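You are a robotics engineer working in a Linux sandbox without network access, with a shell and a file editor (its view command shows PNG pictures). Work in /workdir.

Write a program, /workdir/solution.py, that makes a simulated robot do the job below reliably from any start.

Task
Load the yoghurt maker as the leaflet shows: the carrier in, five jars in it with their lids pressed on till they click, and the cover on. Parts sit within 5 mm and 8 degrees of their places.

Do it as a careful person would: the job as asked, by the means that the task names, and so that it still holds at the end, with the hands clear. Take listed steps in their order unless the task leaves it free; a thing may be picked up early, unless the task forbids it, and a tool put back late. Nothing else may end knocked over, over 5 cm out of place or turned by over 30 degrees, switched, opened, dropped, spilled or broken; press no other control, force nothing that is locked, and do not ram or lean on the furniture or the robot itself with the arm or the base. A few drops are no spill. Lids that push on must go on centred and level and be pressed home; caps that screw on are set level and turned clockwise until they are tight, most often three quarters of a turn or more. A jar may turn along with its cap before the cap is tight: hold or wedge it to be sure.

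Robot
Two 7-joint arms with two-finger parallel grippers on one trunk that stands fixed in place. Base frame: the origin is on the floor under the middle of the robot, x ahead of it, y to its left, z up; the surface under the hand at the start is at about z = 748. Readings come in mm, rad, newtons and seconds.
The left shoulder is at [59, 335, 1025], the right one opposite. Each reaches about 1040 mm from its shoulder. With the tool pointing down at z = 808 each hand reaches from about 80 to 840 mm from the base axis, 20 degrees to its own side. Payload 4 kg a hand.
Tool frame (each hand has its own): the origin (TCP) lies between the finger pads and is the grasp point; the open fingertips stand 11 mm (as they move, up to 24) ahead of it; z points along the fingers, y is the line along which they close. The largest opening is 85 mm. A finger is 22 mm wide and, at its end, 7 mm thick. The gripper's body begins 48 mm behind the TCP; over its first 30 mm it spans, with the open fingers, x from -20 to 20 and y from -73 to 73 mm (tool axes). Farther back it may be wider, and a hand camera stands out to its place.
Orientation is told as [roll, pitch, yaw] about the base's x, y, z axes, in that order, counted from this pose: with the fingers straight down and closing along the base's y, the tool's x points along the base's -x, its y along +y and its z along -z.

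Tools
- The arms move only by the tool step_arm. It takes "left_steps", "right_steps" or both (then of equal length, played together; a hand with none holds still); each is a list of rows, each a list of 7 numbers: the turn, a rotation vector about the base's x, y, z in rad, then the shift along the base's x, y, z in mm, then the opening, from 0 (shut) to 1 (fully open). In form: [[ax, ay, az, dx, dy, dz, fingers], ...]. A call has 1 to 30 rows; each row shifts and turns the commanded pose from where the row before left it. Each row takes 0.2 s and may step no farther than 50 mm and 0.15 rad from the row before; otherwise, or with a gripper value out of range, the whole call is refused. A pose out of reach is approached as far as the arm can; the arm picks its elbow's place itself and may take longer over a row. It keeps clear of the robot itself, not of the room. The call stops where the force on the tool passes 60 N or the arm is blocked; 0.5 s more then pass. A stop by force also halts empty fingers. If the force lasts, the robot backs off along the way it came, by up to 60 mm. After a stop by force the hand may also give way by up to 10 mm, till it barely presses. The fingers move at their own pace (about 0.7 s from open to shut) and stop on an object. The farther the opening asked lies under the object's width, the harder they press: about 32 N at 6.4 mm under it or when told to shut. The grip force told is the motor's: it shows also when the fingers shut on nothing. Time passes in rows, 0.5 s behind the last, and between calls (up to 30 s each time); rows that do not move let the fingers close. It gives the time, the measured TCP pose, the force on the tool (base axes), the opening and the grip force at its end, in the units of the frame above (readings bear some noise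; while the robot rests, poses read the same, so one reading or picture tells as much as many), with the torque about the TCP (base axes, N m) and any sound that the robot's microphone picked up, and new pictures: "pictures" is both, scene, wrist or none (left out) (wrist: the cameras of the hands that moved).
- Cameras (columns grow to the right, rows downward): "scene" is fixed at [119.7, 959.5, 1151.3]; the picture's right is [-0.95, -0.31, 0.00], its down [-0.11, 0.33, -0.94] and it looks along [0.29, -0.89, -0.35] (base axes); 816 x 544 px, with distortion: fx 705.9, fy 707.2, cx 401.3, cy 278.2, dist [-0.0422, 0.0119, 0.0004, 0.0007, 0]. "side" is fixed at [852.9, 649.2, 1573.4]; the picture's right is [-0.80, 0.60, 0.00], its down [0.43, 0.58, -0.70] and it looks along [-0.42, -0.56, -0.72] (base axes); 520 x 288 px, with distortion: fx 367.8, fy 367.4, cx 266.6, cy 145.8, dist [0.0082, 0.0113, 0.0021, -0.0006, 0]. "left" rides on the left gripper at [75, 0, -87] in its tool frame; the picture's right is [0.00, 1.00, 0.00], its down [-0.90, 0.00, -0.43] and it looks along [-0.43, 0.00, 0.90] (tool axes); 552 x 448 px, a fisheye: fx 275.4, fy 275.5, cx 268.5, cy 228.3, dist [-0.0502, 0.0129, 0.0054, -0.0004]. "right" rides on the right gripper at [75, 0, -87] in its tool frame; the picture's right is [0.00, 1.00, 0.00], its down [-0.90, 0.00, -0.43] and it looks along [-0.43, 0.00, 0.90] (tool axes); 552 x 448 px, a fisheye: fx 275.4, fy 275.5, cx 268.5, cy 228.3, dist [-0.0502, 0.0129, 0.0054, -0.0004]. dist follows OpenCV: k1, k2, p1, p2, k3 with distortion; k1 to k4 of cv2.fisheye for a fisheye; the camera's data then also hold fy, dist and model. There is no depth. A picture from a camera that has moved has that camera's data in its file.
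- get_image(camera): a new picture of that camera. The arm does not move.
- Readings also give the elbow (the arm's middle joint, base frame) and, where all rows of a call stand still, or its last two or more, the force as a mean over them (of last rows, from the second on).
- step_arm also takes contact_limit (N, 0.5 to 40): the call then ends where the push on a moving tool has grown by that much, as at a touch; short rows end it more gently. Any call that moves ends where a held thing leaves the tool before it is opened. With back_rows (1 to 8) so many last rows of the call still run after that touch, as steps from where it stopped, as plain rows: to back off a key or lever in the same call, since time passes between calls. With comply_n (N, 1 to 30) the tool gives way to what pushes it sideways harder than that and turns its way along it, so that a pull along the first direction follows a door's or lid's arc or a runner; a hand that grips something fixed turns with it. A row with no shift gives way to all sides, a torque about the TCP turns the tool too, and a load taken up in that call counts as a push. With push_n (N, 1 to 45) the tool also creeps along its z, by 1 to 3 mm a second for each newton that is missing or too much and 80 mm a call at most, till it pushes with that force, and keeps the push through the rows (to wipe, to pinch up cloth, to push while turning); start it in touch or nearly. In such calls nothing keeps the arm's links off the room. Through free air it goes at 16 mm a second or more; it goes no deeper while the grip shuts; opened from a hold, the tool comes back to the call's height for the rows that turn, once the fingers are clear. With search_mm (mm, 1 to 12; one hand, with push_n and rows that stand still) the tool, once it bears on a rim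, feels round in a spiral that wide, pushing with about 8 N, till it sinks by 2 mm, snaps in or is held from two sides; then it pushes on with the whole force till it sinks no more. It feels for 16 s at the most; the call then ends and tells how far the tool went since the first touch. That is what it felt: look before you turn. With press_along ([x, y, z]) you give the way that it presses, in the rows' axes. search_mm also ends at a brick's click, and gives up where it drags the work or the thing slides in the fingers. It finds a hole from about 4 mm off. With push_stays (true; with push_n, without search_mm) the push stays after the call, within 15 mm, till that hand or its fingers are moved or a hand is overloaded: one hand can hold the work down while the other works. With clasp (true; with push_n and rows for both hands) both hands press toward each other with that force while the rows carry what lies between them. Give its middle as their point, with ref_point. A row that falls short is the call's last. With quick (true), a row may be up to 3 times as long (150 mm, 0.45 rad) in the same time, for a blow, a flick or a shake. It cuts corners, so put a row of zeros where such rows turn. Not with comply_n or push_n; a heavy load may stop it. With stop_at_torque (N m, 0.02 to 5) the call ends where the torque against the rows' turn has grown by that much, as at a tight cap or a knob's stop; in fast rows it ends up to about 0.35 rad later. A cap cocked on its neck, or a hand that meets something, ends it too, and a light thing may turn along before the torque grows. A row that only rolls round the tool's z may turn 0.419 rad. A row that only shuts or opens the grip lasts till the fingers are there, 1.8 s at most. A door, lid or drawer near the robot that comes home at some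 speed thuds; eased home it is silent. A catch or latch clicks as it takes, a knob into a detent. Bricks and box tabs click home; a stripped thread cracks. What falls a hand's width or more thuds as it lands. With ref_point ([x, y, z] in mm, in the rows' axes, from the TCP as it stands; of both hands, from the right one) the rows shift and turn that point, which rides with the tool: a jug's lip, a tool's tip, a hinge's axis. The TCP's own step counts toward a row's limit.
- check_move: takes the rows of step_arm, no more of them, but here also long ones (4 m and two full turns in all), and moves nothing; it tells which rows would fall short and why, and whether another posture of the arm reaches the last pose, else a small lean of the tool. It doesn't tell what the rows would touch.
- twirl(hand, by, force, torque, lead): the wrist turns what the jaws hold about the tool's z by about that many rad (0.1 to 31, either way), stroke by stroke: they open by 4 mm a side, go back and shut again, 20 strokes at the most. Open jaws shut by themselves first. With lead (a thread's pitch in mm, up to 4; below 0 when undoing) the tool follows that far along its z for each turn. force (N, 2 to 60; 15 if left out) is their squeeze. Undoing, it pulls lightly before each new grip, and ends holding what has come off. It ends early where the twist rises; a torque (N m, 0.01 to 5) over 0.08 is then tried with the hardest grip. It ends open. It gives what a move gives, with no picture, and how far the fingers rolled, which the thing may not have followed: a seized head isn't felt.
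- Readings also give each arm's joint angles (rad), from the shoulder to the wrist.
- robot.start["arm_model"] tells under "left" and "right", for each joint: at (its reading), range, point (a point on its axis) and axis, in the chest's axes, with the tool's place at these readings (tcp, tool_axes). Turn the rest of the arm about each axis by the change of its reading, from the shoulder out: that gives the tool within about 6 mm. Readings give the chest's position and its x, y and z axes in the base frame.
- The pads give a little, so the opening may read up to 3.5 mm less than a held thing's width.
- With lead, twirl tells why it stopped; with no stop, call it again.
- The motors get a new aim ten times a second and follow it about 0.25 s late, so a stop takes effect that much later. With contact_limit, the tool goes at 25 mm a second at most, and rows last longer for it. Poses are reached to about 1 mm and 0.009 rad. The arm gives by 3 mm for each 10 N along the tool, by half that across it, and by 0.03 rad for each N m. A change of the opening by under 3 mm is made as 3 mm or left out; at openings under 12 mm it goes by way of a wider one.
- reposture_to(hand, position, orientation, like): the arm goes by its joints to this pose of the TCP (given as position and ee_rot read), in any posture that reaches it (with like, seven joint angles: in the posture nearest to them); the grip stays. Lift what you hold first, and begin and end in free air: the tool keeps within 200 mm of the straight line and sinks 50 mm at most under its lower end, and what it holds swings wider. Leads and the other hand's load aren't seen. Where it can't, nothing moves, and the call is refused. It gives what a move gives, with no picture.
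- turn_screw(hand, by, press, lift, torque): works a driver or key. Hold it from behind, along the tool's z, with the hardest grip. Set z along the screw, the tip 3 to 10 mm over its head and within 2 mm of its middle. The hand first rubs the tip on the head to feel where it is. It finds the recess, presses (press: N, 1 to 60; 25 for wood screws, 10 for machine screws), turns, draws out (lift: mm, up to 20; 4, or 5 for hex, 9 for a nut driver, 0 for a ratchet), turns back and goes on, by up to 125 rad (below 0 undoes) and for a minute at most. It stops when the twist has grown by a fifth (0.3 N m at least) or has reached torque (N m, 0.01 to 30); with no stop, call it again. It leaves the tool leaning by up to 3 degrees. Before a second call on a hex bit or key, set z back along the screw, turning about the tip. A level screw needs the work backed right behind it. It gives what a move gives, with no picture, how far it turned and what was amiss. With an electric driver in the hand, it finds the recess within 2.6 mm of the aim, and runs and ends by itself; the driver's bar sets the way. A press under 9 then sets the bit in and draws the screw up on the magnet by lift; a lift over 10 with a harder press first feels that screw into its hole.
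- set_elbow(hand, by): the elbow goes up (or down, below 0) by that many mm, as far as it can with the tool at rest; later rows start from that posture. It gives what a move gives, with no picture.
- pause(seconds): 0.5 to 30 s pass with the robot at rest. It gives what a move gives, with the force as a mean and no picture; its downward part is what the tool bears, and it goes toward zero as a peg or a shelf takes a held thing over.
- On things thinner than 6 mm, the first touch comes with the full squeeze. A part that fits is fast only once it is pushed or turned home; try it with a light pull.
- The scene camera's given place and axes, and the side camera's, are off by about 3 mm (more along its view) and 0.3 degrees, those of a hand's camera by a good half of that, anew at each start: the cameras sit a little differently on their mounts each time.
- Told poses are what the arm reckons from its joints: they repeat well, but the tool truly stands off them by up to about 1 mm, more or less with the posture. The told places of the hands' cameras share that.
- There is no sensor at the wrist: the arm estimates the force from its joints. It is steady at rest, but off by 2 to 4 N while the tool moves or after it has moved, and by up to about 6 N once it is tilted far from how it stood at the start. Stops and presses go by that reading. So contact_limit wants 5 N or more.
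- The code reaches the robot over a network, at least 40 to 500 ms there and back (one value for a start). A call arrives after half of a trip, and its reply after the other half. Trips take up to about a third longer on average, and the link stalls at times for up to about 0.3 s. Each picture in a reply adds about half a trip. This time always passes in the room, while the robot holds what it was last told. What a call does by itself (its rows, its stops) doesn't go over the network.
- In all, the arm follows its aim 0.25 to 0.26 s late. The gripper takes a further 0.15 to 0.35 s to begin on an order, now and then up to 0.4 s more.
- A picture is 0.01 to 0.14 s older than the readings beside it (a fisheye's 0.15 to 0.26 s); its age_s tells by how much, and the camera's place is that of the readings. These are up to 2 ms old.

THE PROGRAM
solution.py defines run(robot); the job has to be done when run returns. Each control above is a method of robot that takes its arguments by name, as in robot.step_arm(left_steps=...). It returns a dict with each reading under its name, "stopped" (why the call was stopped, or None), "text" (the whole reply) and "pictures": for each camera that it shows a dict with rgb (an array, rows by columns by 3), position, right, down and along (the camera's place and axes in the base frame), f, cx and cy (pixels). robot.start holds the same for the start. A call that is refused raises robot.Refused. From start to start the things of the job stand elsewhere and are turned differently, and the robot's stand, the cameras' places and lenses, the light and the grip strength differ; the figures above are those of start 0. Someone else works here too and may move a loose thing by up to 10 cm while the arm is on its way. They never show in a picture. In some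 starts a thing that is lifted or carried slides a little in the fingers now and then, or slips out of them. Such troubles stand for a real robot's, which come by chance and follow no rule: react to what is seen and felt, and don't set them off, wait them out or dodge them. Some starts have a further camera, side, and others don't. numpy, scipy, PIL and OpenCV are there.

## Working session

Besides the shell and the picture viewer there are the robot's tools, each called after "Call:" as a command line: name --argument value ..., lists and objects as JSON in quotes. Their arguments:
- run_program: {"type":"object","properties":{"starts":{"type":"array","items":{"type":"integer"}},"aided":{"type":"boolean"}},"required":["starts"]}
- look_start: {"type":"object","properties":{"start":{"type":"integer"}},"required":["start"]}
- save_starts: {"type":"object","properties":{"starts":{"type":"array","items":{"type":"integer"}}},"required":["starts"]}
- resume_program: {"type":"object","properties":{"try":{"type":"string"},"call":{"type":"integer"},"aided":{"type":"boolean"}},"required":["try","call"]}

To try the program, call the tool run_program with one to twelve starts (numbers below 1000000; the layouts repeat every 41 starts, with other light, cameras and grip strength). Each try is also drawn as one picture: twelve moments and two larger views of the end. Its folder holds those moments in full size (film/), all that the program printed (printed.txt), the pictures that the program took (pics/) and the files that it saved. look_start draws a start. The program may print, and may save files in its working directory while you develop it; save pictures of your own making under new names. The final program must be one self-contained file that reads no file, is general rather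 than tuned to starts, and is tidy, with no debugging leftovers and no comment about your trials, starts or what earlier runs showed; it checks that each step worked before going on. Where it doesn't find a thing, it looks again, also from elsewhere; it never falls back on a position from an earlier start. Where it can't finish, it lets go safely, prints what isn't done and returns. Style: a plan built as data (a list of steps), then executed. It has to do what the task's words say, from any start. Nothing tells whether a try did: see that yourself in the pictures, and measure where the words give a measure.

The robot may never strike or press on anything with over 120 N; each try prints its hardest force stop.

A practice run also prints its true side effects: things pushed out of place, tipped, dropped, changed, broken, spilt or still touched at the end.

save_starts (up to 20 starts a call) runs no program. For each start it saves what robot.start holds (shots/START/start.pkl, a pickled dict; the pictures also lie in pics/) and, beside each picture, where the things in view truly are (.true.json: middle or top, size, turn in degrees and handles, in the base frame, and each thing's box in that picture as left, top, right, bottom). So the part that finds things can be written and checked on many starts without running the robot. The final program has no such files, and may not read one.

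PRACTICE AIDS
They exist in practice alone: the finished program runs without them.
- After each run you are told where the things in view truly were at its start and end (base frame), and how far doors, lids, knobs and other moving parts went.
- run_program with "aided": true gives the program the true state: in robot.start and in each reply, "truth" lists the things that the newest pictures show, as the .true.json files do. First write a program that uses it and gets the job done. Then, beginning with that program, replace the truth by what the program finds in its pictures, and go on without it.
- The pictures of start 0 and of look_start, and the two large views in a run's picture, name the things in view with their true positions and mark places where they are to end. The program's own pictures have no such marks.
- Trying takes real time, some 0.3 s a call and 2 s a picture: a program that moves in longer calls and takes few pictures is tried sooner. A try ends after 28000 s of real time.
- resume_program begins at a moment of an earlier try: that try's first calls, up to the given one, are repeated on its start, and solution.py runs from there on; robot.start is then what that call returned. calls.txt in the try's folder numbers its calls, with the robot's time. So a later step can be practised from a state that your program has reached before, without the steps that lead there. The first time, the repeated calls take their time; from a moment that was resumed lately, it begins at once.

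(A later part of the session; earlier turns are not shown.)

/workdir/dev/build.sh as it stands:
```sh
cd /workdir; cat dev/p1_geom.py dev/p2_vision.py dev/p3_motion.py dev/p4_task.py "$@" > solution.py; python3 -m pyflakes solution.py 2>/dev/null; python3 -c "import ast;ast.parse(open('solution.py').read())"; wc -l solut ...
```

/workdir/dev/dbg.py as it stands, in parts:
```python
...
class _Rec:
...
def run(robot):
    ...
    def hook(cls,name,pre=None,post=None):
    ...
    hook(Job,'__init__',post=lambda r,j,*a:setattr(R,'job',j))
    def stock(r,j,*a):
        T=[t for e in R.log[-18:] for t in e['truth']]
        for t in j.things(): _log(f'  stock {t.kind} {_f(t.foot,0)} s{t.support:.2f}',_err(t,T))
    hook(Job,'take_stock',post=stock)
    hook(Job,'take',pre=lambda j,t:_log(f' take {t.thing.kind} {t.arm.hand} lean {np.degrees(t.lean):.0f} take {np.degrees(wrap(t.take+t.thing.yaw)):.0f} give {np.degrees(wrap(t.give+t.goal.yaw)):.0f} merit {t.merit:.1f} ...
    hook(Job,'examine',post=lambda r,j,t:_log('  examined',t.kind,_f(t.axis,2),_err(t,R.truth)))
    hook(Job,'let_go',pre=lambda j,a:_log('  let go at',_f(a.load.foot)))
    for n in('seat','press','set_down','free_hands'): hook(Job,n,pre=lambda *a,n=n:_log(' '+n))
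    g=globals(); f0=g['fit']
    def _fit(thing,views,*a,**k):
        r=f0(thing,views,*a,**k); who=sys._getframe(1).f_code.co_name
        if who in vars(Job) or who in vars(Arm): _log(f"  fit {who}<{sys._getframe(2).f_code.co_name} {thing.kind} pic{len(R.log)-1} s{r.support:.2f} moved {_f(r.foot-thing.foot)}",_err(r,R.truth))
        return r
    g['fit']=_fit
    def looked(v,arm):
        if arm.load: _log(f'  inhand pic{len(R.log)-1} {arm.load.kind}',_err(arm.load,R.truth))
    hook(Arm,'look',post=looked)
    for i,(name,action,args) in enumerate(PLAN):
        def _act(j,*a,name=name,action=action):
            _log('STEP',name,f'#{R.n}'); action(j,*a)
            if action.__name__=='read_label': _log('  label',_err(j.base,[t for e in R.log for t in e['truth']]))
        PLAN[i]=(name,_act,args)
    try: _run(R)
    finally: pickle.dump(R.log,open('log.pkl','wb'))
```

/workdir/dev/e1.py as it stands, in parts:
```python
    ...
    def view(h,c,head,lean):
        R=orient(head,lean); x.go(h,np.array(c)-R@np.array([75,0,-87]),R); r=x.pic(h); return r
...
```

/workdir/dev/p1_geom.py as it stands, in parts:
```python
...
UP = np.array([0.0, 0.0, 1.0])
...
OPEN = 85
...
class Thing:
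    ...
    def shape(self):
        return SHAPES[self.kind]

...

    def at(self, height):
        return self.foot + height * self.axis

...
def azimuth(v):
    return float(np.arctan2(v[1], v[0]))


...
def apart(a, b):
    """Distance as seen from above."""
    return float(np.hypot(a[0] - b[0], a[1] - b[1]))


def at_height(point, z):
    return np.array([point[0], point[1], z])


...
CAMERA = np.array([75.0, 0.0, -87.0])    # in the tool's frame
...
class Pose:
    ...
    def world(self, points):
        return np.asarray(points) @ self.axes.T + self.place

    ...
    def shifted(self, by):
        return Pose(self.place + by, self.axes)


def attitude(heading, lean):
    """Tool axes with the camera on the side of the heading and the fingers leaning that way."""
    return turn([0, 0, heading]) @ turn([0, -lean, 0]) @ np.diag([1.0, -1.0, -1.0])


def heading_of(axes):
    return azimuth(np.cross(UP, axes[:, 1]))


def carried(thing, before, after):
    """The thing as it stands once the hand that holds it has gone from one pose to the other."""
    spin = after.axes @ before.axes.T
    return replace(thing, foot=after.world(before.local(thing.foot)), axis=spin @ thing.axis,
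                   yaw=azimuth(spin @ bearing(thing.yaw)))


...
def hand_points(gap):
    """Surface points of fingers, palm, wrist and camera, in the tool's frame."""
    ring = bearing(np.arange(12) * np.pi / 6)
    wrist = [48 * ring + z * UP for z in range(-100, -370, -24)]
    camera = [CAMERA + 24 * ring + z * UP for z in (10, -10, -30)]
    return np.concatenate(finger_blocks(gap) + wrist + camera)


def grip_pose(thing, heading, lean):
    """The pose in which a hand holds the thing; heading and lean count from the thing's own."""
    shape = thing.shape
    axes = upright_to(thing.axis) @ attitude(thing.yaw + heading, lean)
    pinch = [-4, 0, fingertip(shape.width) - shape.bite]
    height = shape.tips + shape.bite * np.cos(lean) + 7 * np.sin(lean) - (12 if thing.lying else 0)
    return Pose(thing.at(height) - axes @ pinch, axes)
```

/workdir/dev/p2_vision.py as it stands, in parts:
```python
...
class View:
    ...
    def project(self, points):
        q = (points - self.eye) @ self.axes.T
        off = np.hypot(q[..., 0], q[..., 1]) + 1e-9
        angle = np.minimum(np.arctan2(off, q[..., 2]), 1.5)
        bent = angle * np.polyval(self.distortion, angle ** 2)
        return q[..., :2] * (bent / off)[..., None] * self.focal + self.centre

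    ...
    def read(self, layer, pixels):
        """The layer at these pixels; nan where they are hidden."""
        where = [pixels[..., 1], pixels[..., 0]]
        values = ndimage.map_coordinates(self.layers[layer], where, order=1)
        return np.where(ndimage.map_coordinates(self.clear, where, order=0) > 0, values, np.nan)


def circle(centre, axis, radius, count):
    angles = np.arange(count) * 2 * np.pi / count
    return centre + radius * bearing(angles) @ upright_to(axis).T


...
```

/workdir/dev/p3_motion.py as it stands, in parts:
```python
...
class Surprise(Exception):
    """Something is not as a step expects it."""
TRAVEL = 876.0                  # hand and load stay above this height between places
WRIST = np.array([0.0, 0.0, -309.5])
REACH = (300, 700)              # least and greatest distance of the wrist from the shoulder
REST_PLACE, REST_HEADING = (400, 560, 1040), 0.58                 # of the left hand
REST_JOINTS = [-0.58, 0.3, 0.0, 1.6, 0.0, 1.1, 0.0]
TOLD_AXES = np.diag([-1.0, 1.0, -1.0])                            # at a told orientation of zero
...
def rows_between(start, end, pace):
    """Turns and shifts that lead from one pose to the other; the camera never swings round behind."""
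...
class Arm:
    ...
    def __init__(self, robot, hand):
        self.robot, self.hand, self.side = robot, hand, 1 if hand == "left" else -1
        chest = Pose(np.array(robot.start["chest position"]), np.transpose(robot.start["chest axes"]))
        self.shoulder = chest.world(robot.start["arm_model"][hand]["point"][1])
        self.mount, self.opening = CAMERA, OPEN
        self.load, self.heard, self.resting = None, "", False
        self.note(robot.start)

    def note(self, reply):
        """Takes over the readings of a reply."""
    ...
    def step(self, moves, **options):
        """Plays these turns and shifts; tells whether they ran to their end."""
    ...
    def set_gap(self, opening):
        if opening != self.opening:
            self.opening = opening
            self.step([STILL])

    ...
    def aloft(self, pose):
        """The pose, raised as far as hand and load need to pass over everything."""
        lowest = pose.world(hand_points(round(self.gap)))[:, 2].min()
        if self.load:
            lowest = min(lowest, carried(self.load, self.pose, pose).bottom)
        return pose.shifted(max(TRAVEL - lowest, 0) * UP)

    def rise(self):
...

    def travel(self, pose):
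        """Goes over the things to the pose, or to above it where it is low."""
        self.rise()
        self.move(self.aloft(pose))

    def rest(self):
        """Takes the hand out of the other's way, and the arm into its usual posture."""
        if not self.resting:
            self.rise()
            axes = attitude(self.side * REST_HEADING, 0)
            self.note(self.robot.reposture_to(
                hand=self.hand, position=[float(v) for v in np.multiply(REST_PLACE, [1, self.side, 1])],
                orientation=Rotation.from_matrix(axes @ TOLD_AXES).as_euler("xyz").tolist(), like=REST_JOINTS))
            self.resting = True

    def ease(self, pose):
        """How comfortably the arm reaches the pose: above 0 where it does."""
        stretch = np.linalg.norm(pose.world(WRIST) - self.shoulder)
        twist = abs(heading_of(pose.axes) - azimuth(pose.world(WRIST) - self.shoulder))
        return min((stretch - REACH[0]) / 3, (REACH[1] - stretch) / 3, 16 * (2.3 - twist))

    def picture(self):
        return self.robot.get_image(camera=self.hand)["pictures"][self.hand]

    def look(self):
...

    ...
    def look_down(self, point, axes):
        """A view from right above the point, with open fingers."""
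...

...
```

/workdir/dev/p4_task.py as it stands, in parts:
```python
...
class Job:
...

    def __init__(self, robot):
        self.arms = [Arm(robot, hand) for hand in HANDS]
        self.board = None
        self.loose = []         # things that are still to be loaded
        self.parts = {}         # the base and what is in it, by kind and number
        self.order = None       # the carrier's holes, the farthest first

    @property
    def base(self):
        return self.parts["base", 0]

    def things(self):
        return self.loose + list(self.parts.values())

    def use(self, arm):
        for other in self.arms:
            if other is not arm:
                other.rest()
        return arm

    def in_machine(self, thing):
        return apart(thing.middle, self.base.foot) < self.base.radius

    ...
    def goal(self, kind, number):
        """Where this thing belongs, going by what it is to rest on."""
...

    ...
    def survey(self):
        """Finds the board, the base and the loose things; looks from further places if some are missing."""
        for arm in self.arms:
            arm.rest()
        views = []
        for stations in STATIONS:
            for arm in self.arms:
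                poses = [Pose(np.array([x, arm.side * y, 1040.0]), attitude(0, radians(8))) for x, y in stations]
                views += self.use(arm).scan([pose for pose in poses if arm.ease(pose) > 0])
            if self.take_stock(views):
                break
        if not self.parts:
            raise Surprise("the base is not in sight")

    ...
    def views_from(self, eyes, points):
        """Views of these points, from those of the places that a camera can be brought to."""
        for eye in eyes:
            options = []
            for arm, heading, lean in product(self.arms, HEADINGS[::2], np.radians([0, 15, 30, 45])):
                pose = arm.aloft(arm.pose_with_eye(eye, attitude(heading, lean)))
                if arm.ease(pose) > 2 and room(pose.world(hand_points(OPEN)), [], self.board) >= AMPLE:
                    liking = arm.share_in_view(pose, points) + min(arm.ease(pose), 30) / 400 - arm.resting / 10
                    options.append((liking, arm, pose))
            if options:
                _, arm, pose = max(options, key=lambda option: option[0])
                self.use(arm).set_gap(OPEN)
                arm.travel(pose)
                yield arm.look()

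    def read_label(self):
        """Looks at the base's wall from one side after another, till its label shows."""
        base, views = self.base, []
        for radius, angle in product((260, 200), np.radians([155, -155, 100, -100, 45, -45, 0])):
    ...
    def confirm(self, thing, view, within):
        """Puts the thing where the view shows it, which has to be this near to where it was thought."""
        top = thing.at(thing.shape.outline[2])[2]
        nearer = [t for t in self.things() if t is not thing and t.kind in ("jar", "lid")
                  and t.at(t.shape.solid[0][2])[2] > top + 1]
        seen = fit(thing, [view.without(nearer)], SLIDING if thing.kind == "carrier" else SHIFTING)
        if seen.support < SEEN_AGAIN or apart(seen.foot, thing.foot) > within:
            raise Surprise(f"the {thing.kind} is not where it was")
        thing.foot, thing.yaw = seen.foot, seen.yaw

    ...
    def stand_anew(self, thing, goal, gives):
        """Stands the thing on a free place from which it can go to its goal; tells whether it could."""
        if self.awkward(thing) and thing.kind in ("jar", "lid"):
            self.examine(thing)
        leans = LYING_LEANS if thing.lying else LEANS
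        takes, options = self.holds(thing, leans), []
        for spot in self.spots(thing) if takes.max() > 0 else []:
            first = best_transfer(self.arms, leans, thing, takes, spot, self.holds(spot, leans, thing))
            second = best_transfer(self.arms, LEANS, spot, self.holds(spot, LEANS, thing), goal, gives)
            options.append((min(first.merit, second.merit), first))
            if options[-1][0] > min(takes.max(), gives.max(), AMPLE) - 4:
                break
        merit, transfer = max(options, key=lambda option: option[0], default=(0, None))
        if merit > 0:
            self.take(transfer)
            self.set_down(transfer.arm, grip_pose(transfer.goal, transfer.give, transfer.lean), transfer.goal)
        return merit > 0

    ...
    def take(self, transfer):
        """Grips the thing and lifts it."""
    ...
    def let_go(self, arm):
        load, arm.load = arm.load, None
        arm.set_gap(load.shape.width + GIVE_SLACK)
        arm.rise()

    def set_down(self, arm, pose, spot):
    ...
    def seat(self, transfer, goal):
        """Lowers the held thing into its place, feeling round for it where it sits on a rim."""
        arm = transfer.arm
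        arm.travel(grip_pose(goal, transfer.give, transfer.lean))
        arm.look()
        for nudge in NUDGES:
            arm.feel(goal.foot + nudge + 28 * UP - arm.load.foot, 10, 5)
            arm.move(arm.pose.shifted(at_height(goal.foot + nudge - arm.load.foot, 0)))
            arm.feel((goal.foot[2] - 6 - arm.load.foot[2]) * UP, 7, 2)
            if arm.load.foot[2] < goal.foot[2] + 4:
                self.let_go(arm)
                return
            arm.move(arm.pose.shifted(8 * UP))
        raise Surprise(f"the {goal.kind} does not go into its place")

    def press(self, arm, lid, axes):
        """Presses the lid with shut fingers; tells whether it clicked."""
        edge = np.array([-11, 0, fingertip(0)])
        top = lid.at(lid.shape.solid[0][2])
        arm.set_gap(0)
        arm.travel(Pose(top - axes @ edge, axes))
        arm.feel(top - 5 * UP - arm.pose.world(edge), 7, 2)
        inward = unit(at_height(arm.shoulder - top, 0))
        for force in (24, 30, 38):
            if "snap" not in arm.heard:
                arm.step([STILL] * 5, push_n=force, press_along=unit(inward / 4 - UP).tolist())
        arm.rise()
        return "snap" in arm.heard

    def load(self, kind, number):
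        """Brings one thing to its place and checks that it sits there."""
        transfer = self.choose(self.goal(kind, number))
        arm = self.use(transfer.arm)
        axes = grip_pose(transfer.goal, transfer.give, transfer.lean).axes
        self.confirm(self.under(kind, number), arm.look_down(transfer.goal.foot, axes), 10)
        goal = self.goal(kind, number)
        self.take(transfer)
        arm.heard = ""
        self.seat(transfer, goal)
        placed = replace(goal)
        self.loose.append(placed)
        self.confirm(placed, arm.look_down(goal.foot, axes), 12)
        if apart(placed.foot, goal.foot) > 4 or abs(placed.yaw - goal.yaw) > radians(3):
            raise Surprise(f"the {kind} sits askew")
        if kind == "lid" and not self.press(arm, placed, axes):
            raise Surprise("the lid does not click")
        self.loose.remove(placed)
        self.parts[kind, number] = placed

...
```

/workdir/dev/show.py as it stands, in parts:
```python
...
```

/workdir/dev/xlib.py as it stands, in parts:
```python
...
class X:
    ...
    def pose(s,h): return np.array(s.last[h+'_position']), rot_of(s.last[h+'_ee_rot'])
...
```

View /workdir/runs/010_start9/film.png

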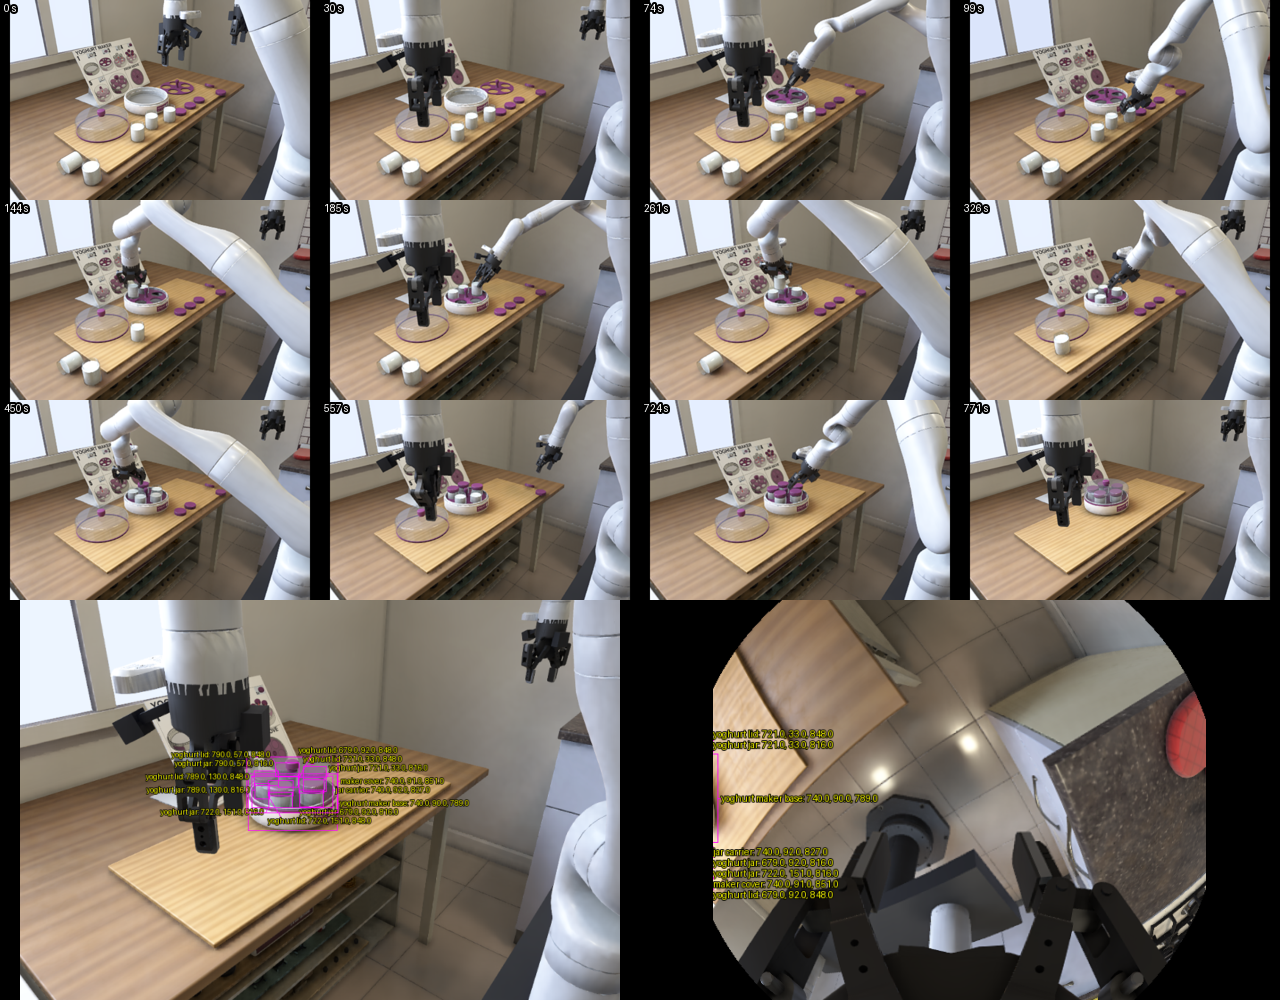

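```bash
cd /workdir && grep -A12 -m1 'STEP lid 2' runs/010_start9/dev.txt | cut -c1-200; grep -B14 -m1 'STEP lid 2' runs/010_start9/dev.txt | cut -c1-200;  python3 dev/show.py 010_start9 50 59 72 71
```

```text
STEP lid 2 pressed on #234
    #235 t407 step l n1  [787.8 57.3 902.9] F[0 1 -1] gap 84.8 q[-0.1 1.3 -1.4 0.9 -1.8 -1.1 2.9]  
    #236 t409 step l n5  [786.2 85.6 899.1] F[-2 0 -0] gap 84.8 q[-0.2 1.4 -1.7 1.0 -1.6 -1.2 3.1]  
    #237 t409 step l n4  [785.8 86.3 898.9] F[-1 2 -1] gap 84.8 q[-0.2 1.4 -1.8 1.0 -1.5 -1.3 3.1]  
    #238 t410 step l n4  [785.8 86.5 898.9] F[-1 2 -1] gap 84.8 q[-0.2 1.4 -1.8 1.0 -1.5 -1.3 3.1]  
 free_hands
    #239 t420 repo l n0  [399.9 559.5 1040.6] F[-1 0 0] gap 84.8 q[-0.6 0.3 0.0 1.6 -0.0 1.3 0.0]  
    #240 t422 step l n7  [380.0 450.8 1039.4] F[-1 -1 1] gap 84.8 q[-0.5 0.0 -0.1 1.9 -0.1 1.1 0.4]  
    #242 t425 step l n9  [380.2 129.2 1040.4] F[-1 1 -0] gap 84.8 q[0.0 0.2 -0.7 1.8 0.2 1.2 -0.8]  
    #244 t427 step l n6  [600.6 130.7 1039.5] F[-2 0 -0] gap 84.8 q[0.1 0.6 -0.6 1.1 0.4 1.4 -0.6]  
    #246 t429 step l n9  [598.9 450.2 1040.4] F[-1 -0 1] gap 84.8 q[-0.6 0.6 -0.6 1.2 0.3 1.3 0.0]  
    #248 t432 repo l n0  [399.9 560.3 1040.3] F[-0 -1 -1] gap 84.8 q[-0.6 0.3 -0.0 1.6 0.0 1.3 0.0]  
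    #249 t434 step r n7  [380.4 -449.1 1040.2] F[2 -1 -0] gap 85.3 q[-0.6 0.0 -0.2 1.9 -0.1 1.1 0.4]  
  let go at [790.1 56.9 841.6]
    #223 t390 step l n1  [785.6 60.3 866.7] F[-1 -0 0] gap 66.0 q[-0.1 1.3 -1.4 0.9 -1.8 -1.1 2.9]  
    #224 t392 step l n2  [785.8 60.7 897.0] F[-2 -0 -1] gap 66.0 q[-0.1 1.3 -1.4 0.9 -1.8 -1.2 2.9]  
    #225 t393 step l n1  [785.7 60.5 895.7] F[-2 0 -1] gap 84.8 q[-0.1 1.3 -1.4 0.9 -1.8 -1.2 2.9]  
    #226 t394 step l n2  [768.8 75.2 891.4] F[-1 1 1] gap 84.8 q[-0.1 1.3 -1.4 1.0 -1.8 -1.2 2.9]  
  fit confirm<load lid pic59 s0.42 moved [-0.7 0.0 0.0] err [-1.2 1.6 -0.5] tilt 0/0
 press
    #228 t396 step l n1  [768.6 74.7 890.9] F[-1 1 0] gap 0.0 q[-0.1 1.3 -1.4 1.0 -1.8 -1.2 2.9]  
    #229 t397 step l n2  [767.6 74.5 902.5] F[-1 -0 -1] gap 0.0 q[-0.1 1.3 -1.4 1.0 -1.8 -1.2 2.9]  
    #230 t398 step l n2  [790.0 59.4 903.2] F[-1 1 1] gap 0.0 q[-0.1 1.3 -1.4 0.9 -1.8 -1.2 2.9]  
    #231 t401 step l n13 {'contact_limit': 7} [788.9 57.3 882.1] F[-1 2 6] gap 0.0 q[-0.1 1.3 -1.4 0.9 -1.8 -1.1 2.9]  
    #232 t403 step l n5 {'push_n': 24} [788.1 57.7 880.8] F[2 -0 21] gap 0.0 q[-0.1 1.3 -1.4 0.9 -1.8 -1.1 2.9]  snap
    #233 t404 step l n2  [784.0 58.8 881.2] F[0 0 -0] gap 0.0 q[-0.1 1.3 -1.4 0.9 -1.8 -1.1 2.9]  
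    #234 t405 step l n2  [788.1 57.6 903.5] F[0 1 -1] gap 0.0 q[-0.1 1.3 -1.4 0.9 -1.8 -1.1 2.9]  
STEP lid 2 pressed on #234
```

View /workdir/v/s.png

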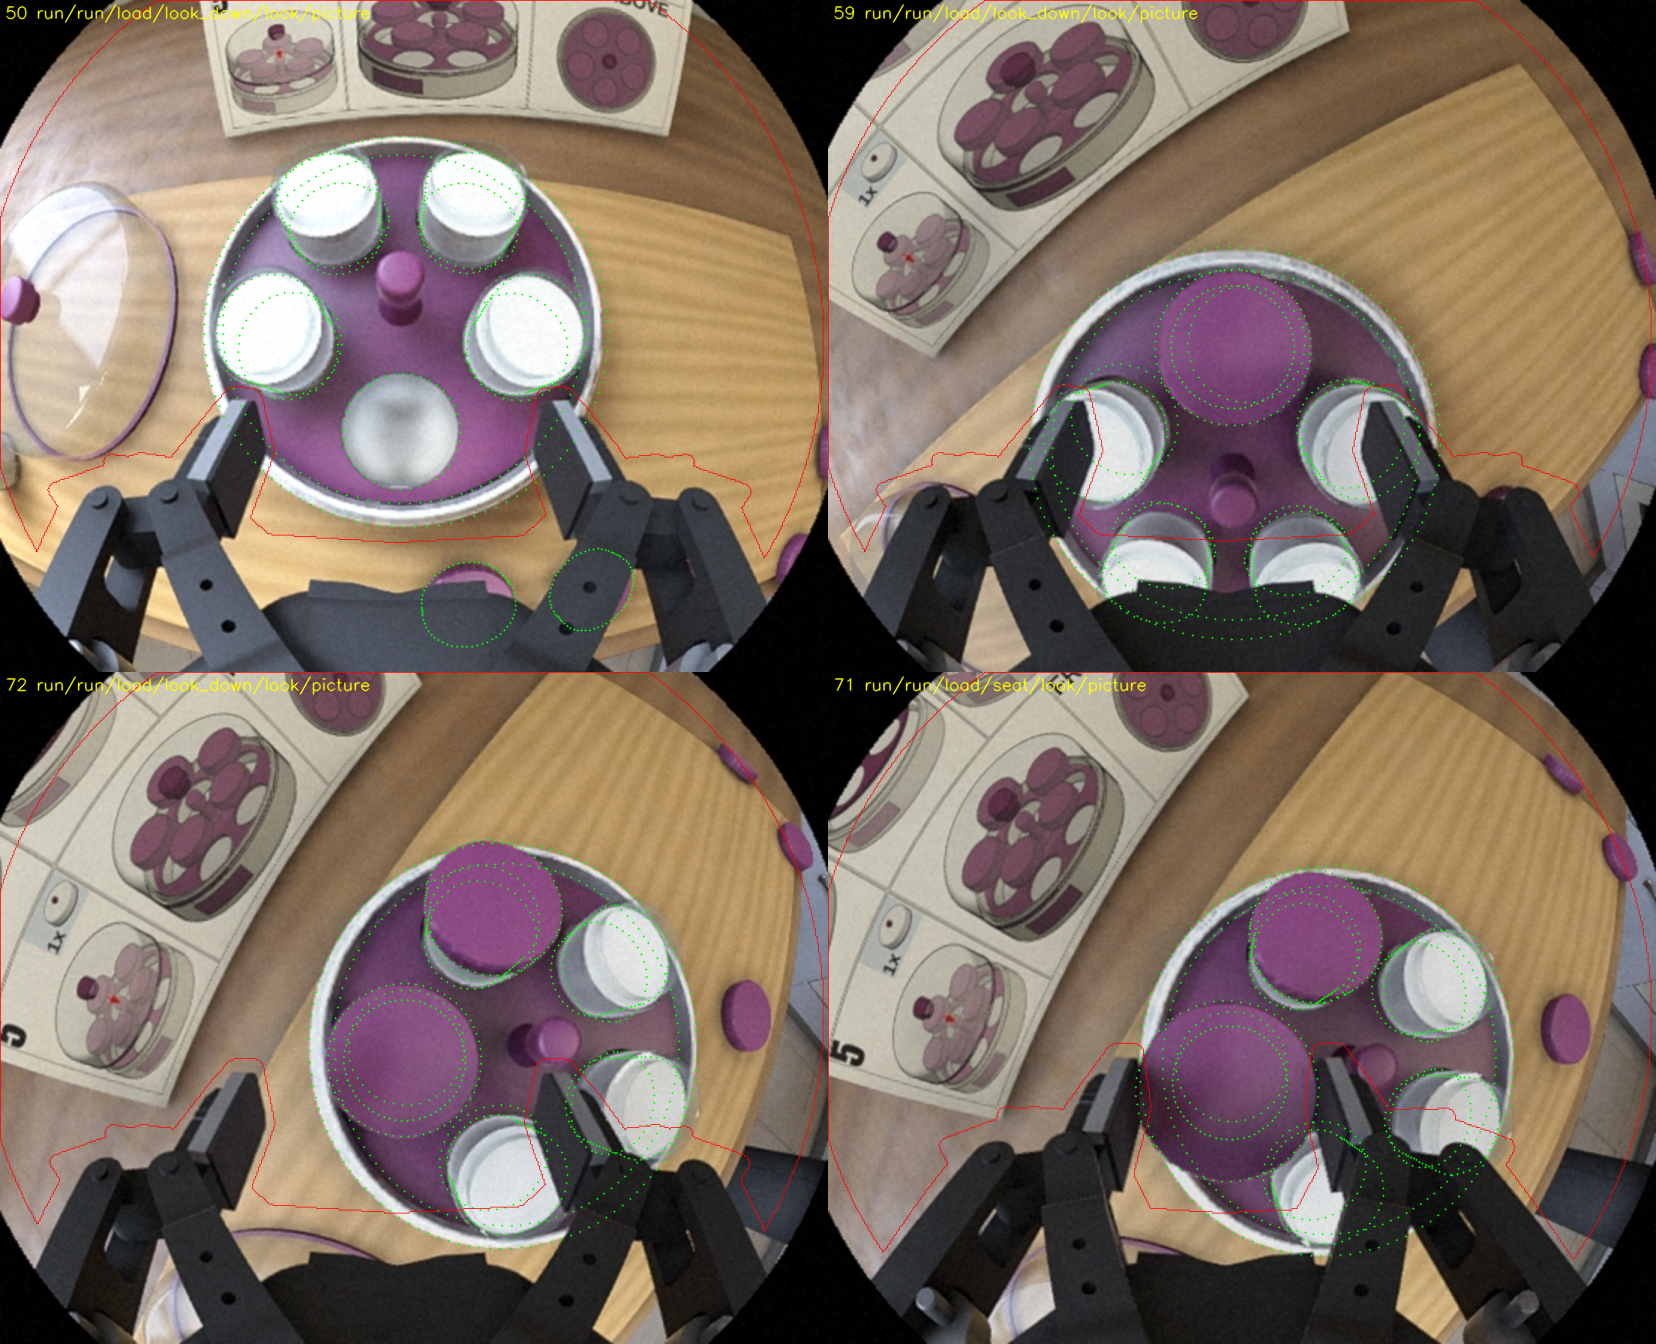

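```bash
cd /workdir && python3 - <<'E'
p='/workdir/dev/p3_motion.py'; s=open(p).read()
s=s.replace('''        self.mount, self.opening = CAMERA, OPEN
''','''        self.mount, self.opening, self.altitude = CAMERA, OPEN, TRAVEL
''')
s=s.replace('''        lowest = pose.world(hand_points(round(self.gap)))[:, 2].min()
        if self.load:
            lowest = min(lowest, carried(self.load, self.pose, pose).bottom)
        return pose.shifted(max(TRAVEL - lowest, 0) * UP)
''','''        lift = self.altitude - pose.world(hand_points(round(self.gap)))[:, 2].min()
        if self.load:
            lift = max(lift, TRAVEL - carried(self.load, self.pose, pose).bottom)
        return pose.shifted(max(lift, 0) * UP)
''')
s=s.replace('''            self.rise()
            axes = attitude(self.side * REST_HEADING, 0)
            self.note(self.robot.reposture_to(
                hand=self.hand, position=[float(v) for v in np.multiply(REST_PLACE, [1, self.side, 1])],
                orientation=Rotation.from_matrix(axes @ TOLD_AXES).as_euler("xyz").tolist(), like=REST_JOINTS))
            self.resting = True
''','''            place = np.multiply(REST_PLACE, [1.0, self.side, 1.0])
            told = Rotation.from_matrix(attitude(self.side * REST_HEADING, 0) @ TOLD_AXES).as_euler("xyz")
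            self.rise()
            if self.pose.place[2] < place[2] - 50:
                halfway = at_height((self.pose.place + place) / 2, place[2])
                self.step(rows_between(self.pose, Pose(halfway, self.pose.axes), 45))
            self.note(self.robot.reposture_to(
                hand=self.hand, position=place.tolist(), orientation=told.tolist(), like=REST_JOINTS))
            self.resting = True
''')
a=s.index('        stretch = np.linalg.norm(pose.world(WRIST)'); b=s.index('    def picture')
s=s[:a]+'''        wrist = pose.world(WRIST) - self.shoulder
        stretch, twist = np.linalg.norm(wrist), abs(heading_of(pose.axes) - azimuth(wrist))
        from_trunk = pose.place[0] - max(220, 120 - self.side * pose.place[1])
        return min(stretch - REACH[0], REACH[1] - stretch, from_trunk, 50 * (2.2 - twist)) / 3

'''+s[b:]
open(p,'w').write(s)

p='/workdir/dev/p4_task.py'; s=open(p).read()
s=s.replace('''                self.use(arm).set_gap(OPEN)
                arm.travel(pose)
                yield arm.look()
''','''                try:
                    self.use(arm).set_gap(OPEN)
                    arm.travel(pose)
                    yield arm.look()
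                except Surprise:
                    arm.rest()
''')
s=s.replace('''        if merit > 0:
            self.take(transfer)
''','''        if merit > 0:
            self.rest()
            self.take(transfer)
''')
s=s.replace('''    def in_machine(self, thing):''','''    def rest(self):
        self.use(None)

    def in_machine(self, thing):''')
s=s.replace('''        for arm in self.arms:
            arm.rest()
        views = []
''','''        self.rest()
        views = []
''')
s=s.replace('''        arm = self.use(transfer.arm)
        axes = grip_pose(transfer.goal''','''        arm = transfer.arm
        self.rest()
        axes = grip_pose(transfer.goal''')
s=s.replace('''        load, arm.load = arm.load, None
''','''        load, arm.load = arm.load, None
        for other in self.arms:
            other.altitude = max(other.altitude, load.top + 18)
''')
s=s.replace('''        self.confirm(placed, arm.look_down(goal.foot, axes), 12)
        if apart(placed.foot, goal.foot) > 4 or abs(placed.yaw - goal.yaw) > radians(3):
            raise Surprise(f"the {kind} sits askew")
        if kind == "lid" and not self.press(arm, placed, axes):
            raise Surprise("the lid does not click")
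''','''        view = arm.look_down(goal.foot, axes)
        if kind != "lid":
            self.confirm(placed, view, 12)
        elif not np.mean(view.read("purple", view.project(circle(goal.at(15), UP, 18, 24))) > 0.3) > 0.8:
            raise Surprise("the lid does not cover its jar")
        elif not self.press(arm, placed, axes):
            raise Surprise("the lid does not click")
        if apart(placed.foot, goal.foot) > 4 or abs(placed.yaw - goal.yaw) > radians(3):
            raise Surprise(f"the {kind} sits askew")
''')
s=s.replace('''        nearer = [t for t in self.things() if t is not thing and t.kind in ("jar", "lid")
                  and t.at(t.shape.solid[0][2])[2] > top + 1]
''','''        nearer = [t for t in self.things() if t is not thing and t.kind in ("jar", "lid") and t.top > top + 1]
''')
s=s.replace("top = lid.at(lid.shape.solid[0][2])","top = at_height(lid.foot, lid.top)")
open(p,'w').write(s)
p='/workdir/dev/p1_geom.py'; s=open(p).read()
s=s.replace('''    def at(self, height):''','''    @property
    def top(self):
        """Height of the upper end of its axis."""
        return self.at(self.shape.solid[-1][2])[2]

    def at(self, height):''')
open(p,'w').write(s)
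p='/workdir/dev/dbg.py'; s=open(p).read()
s=s.replace("for n in('seat','press','set_down','free_hands')","for n in('seat','press','set_down','free_hands','load')")
s=s.replace("    hook(Arm,'look',post=looked)","    hook(Arm,'look',post=looked); hook(Arm,'move'); hook(Arm,'note')")
open(p,'w').write(s)
E
sh dev/build.sh dev/dbg.py
```

```text
1224 solution.py
```

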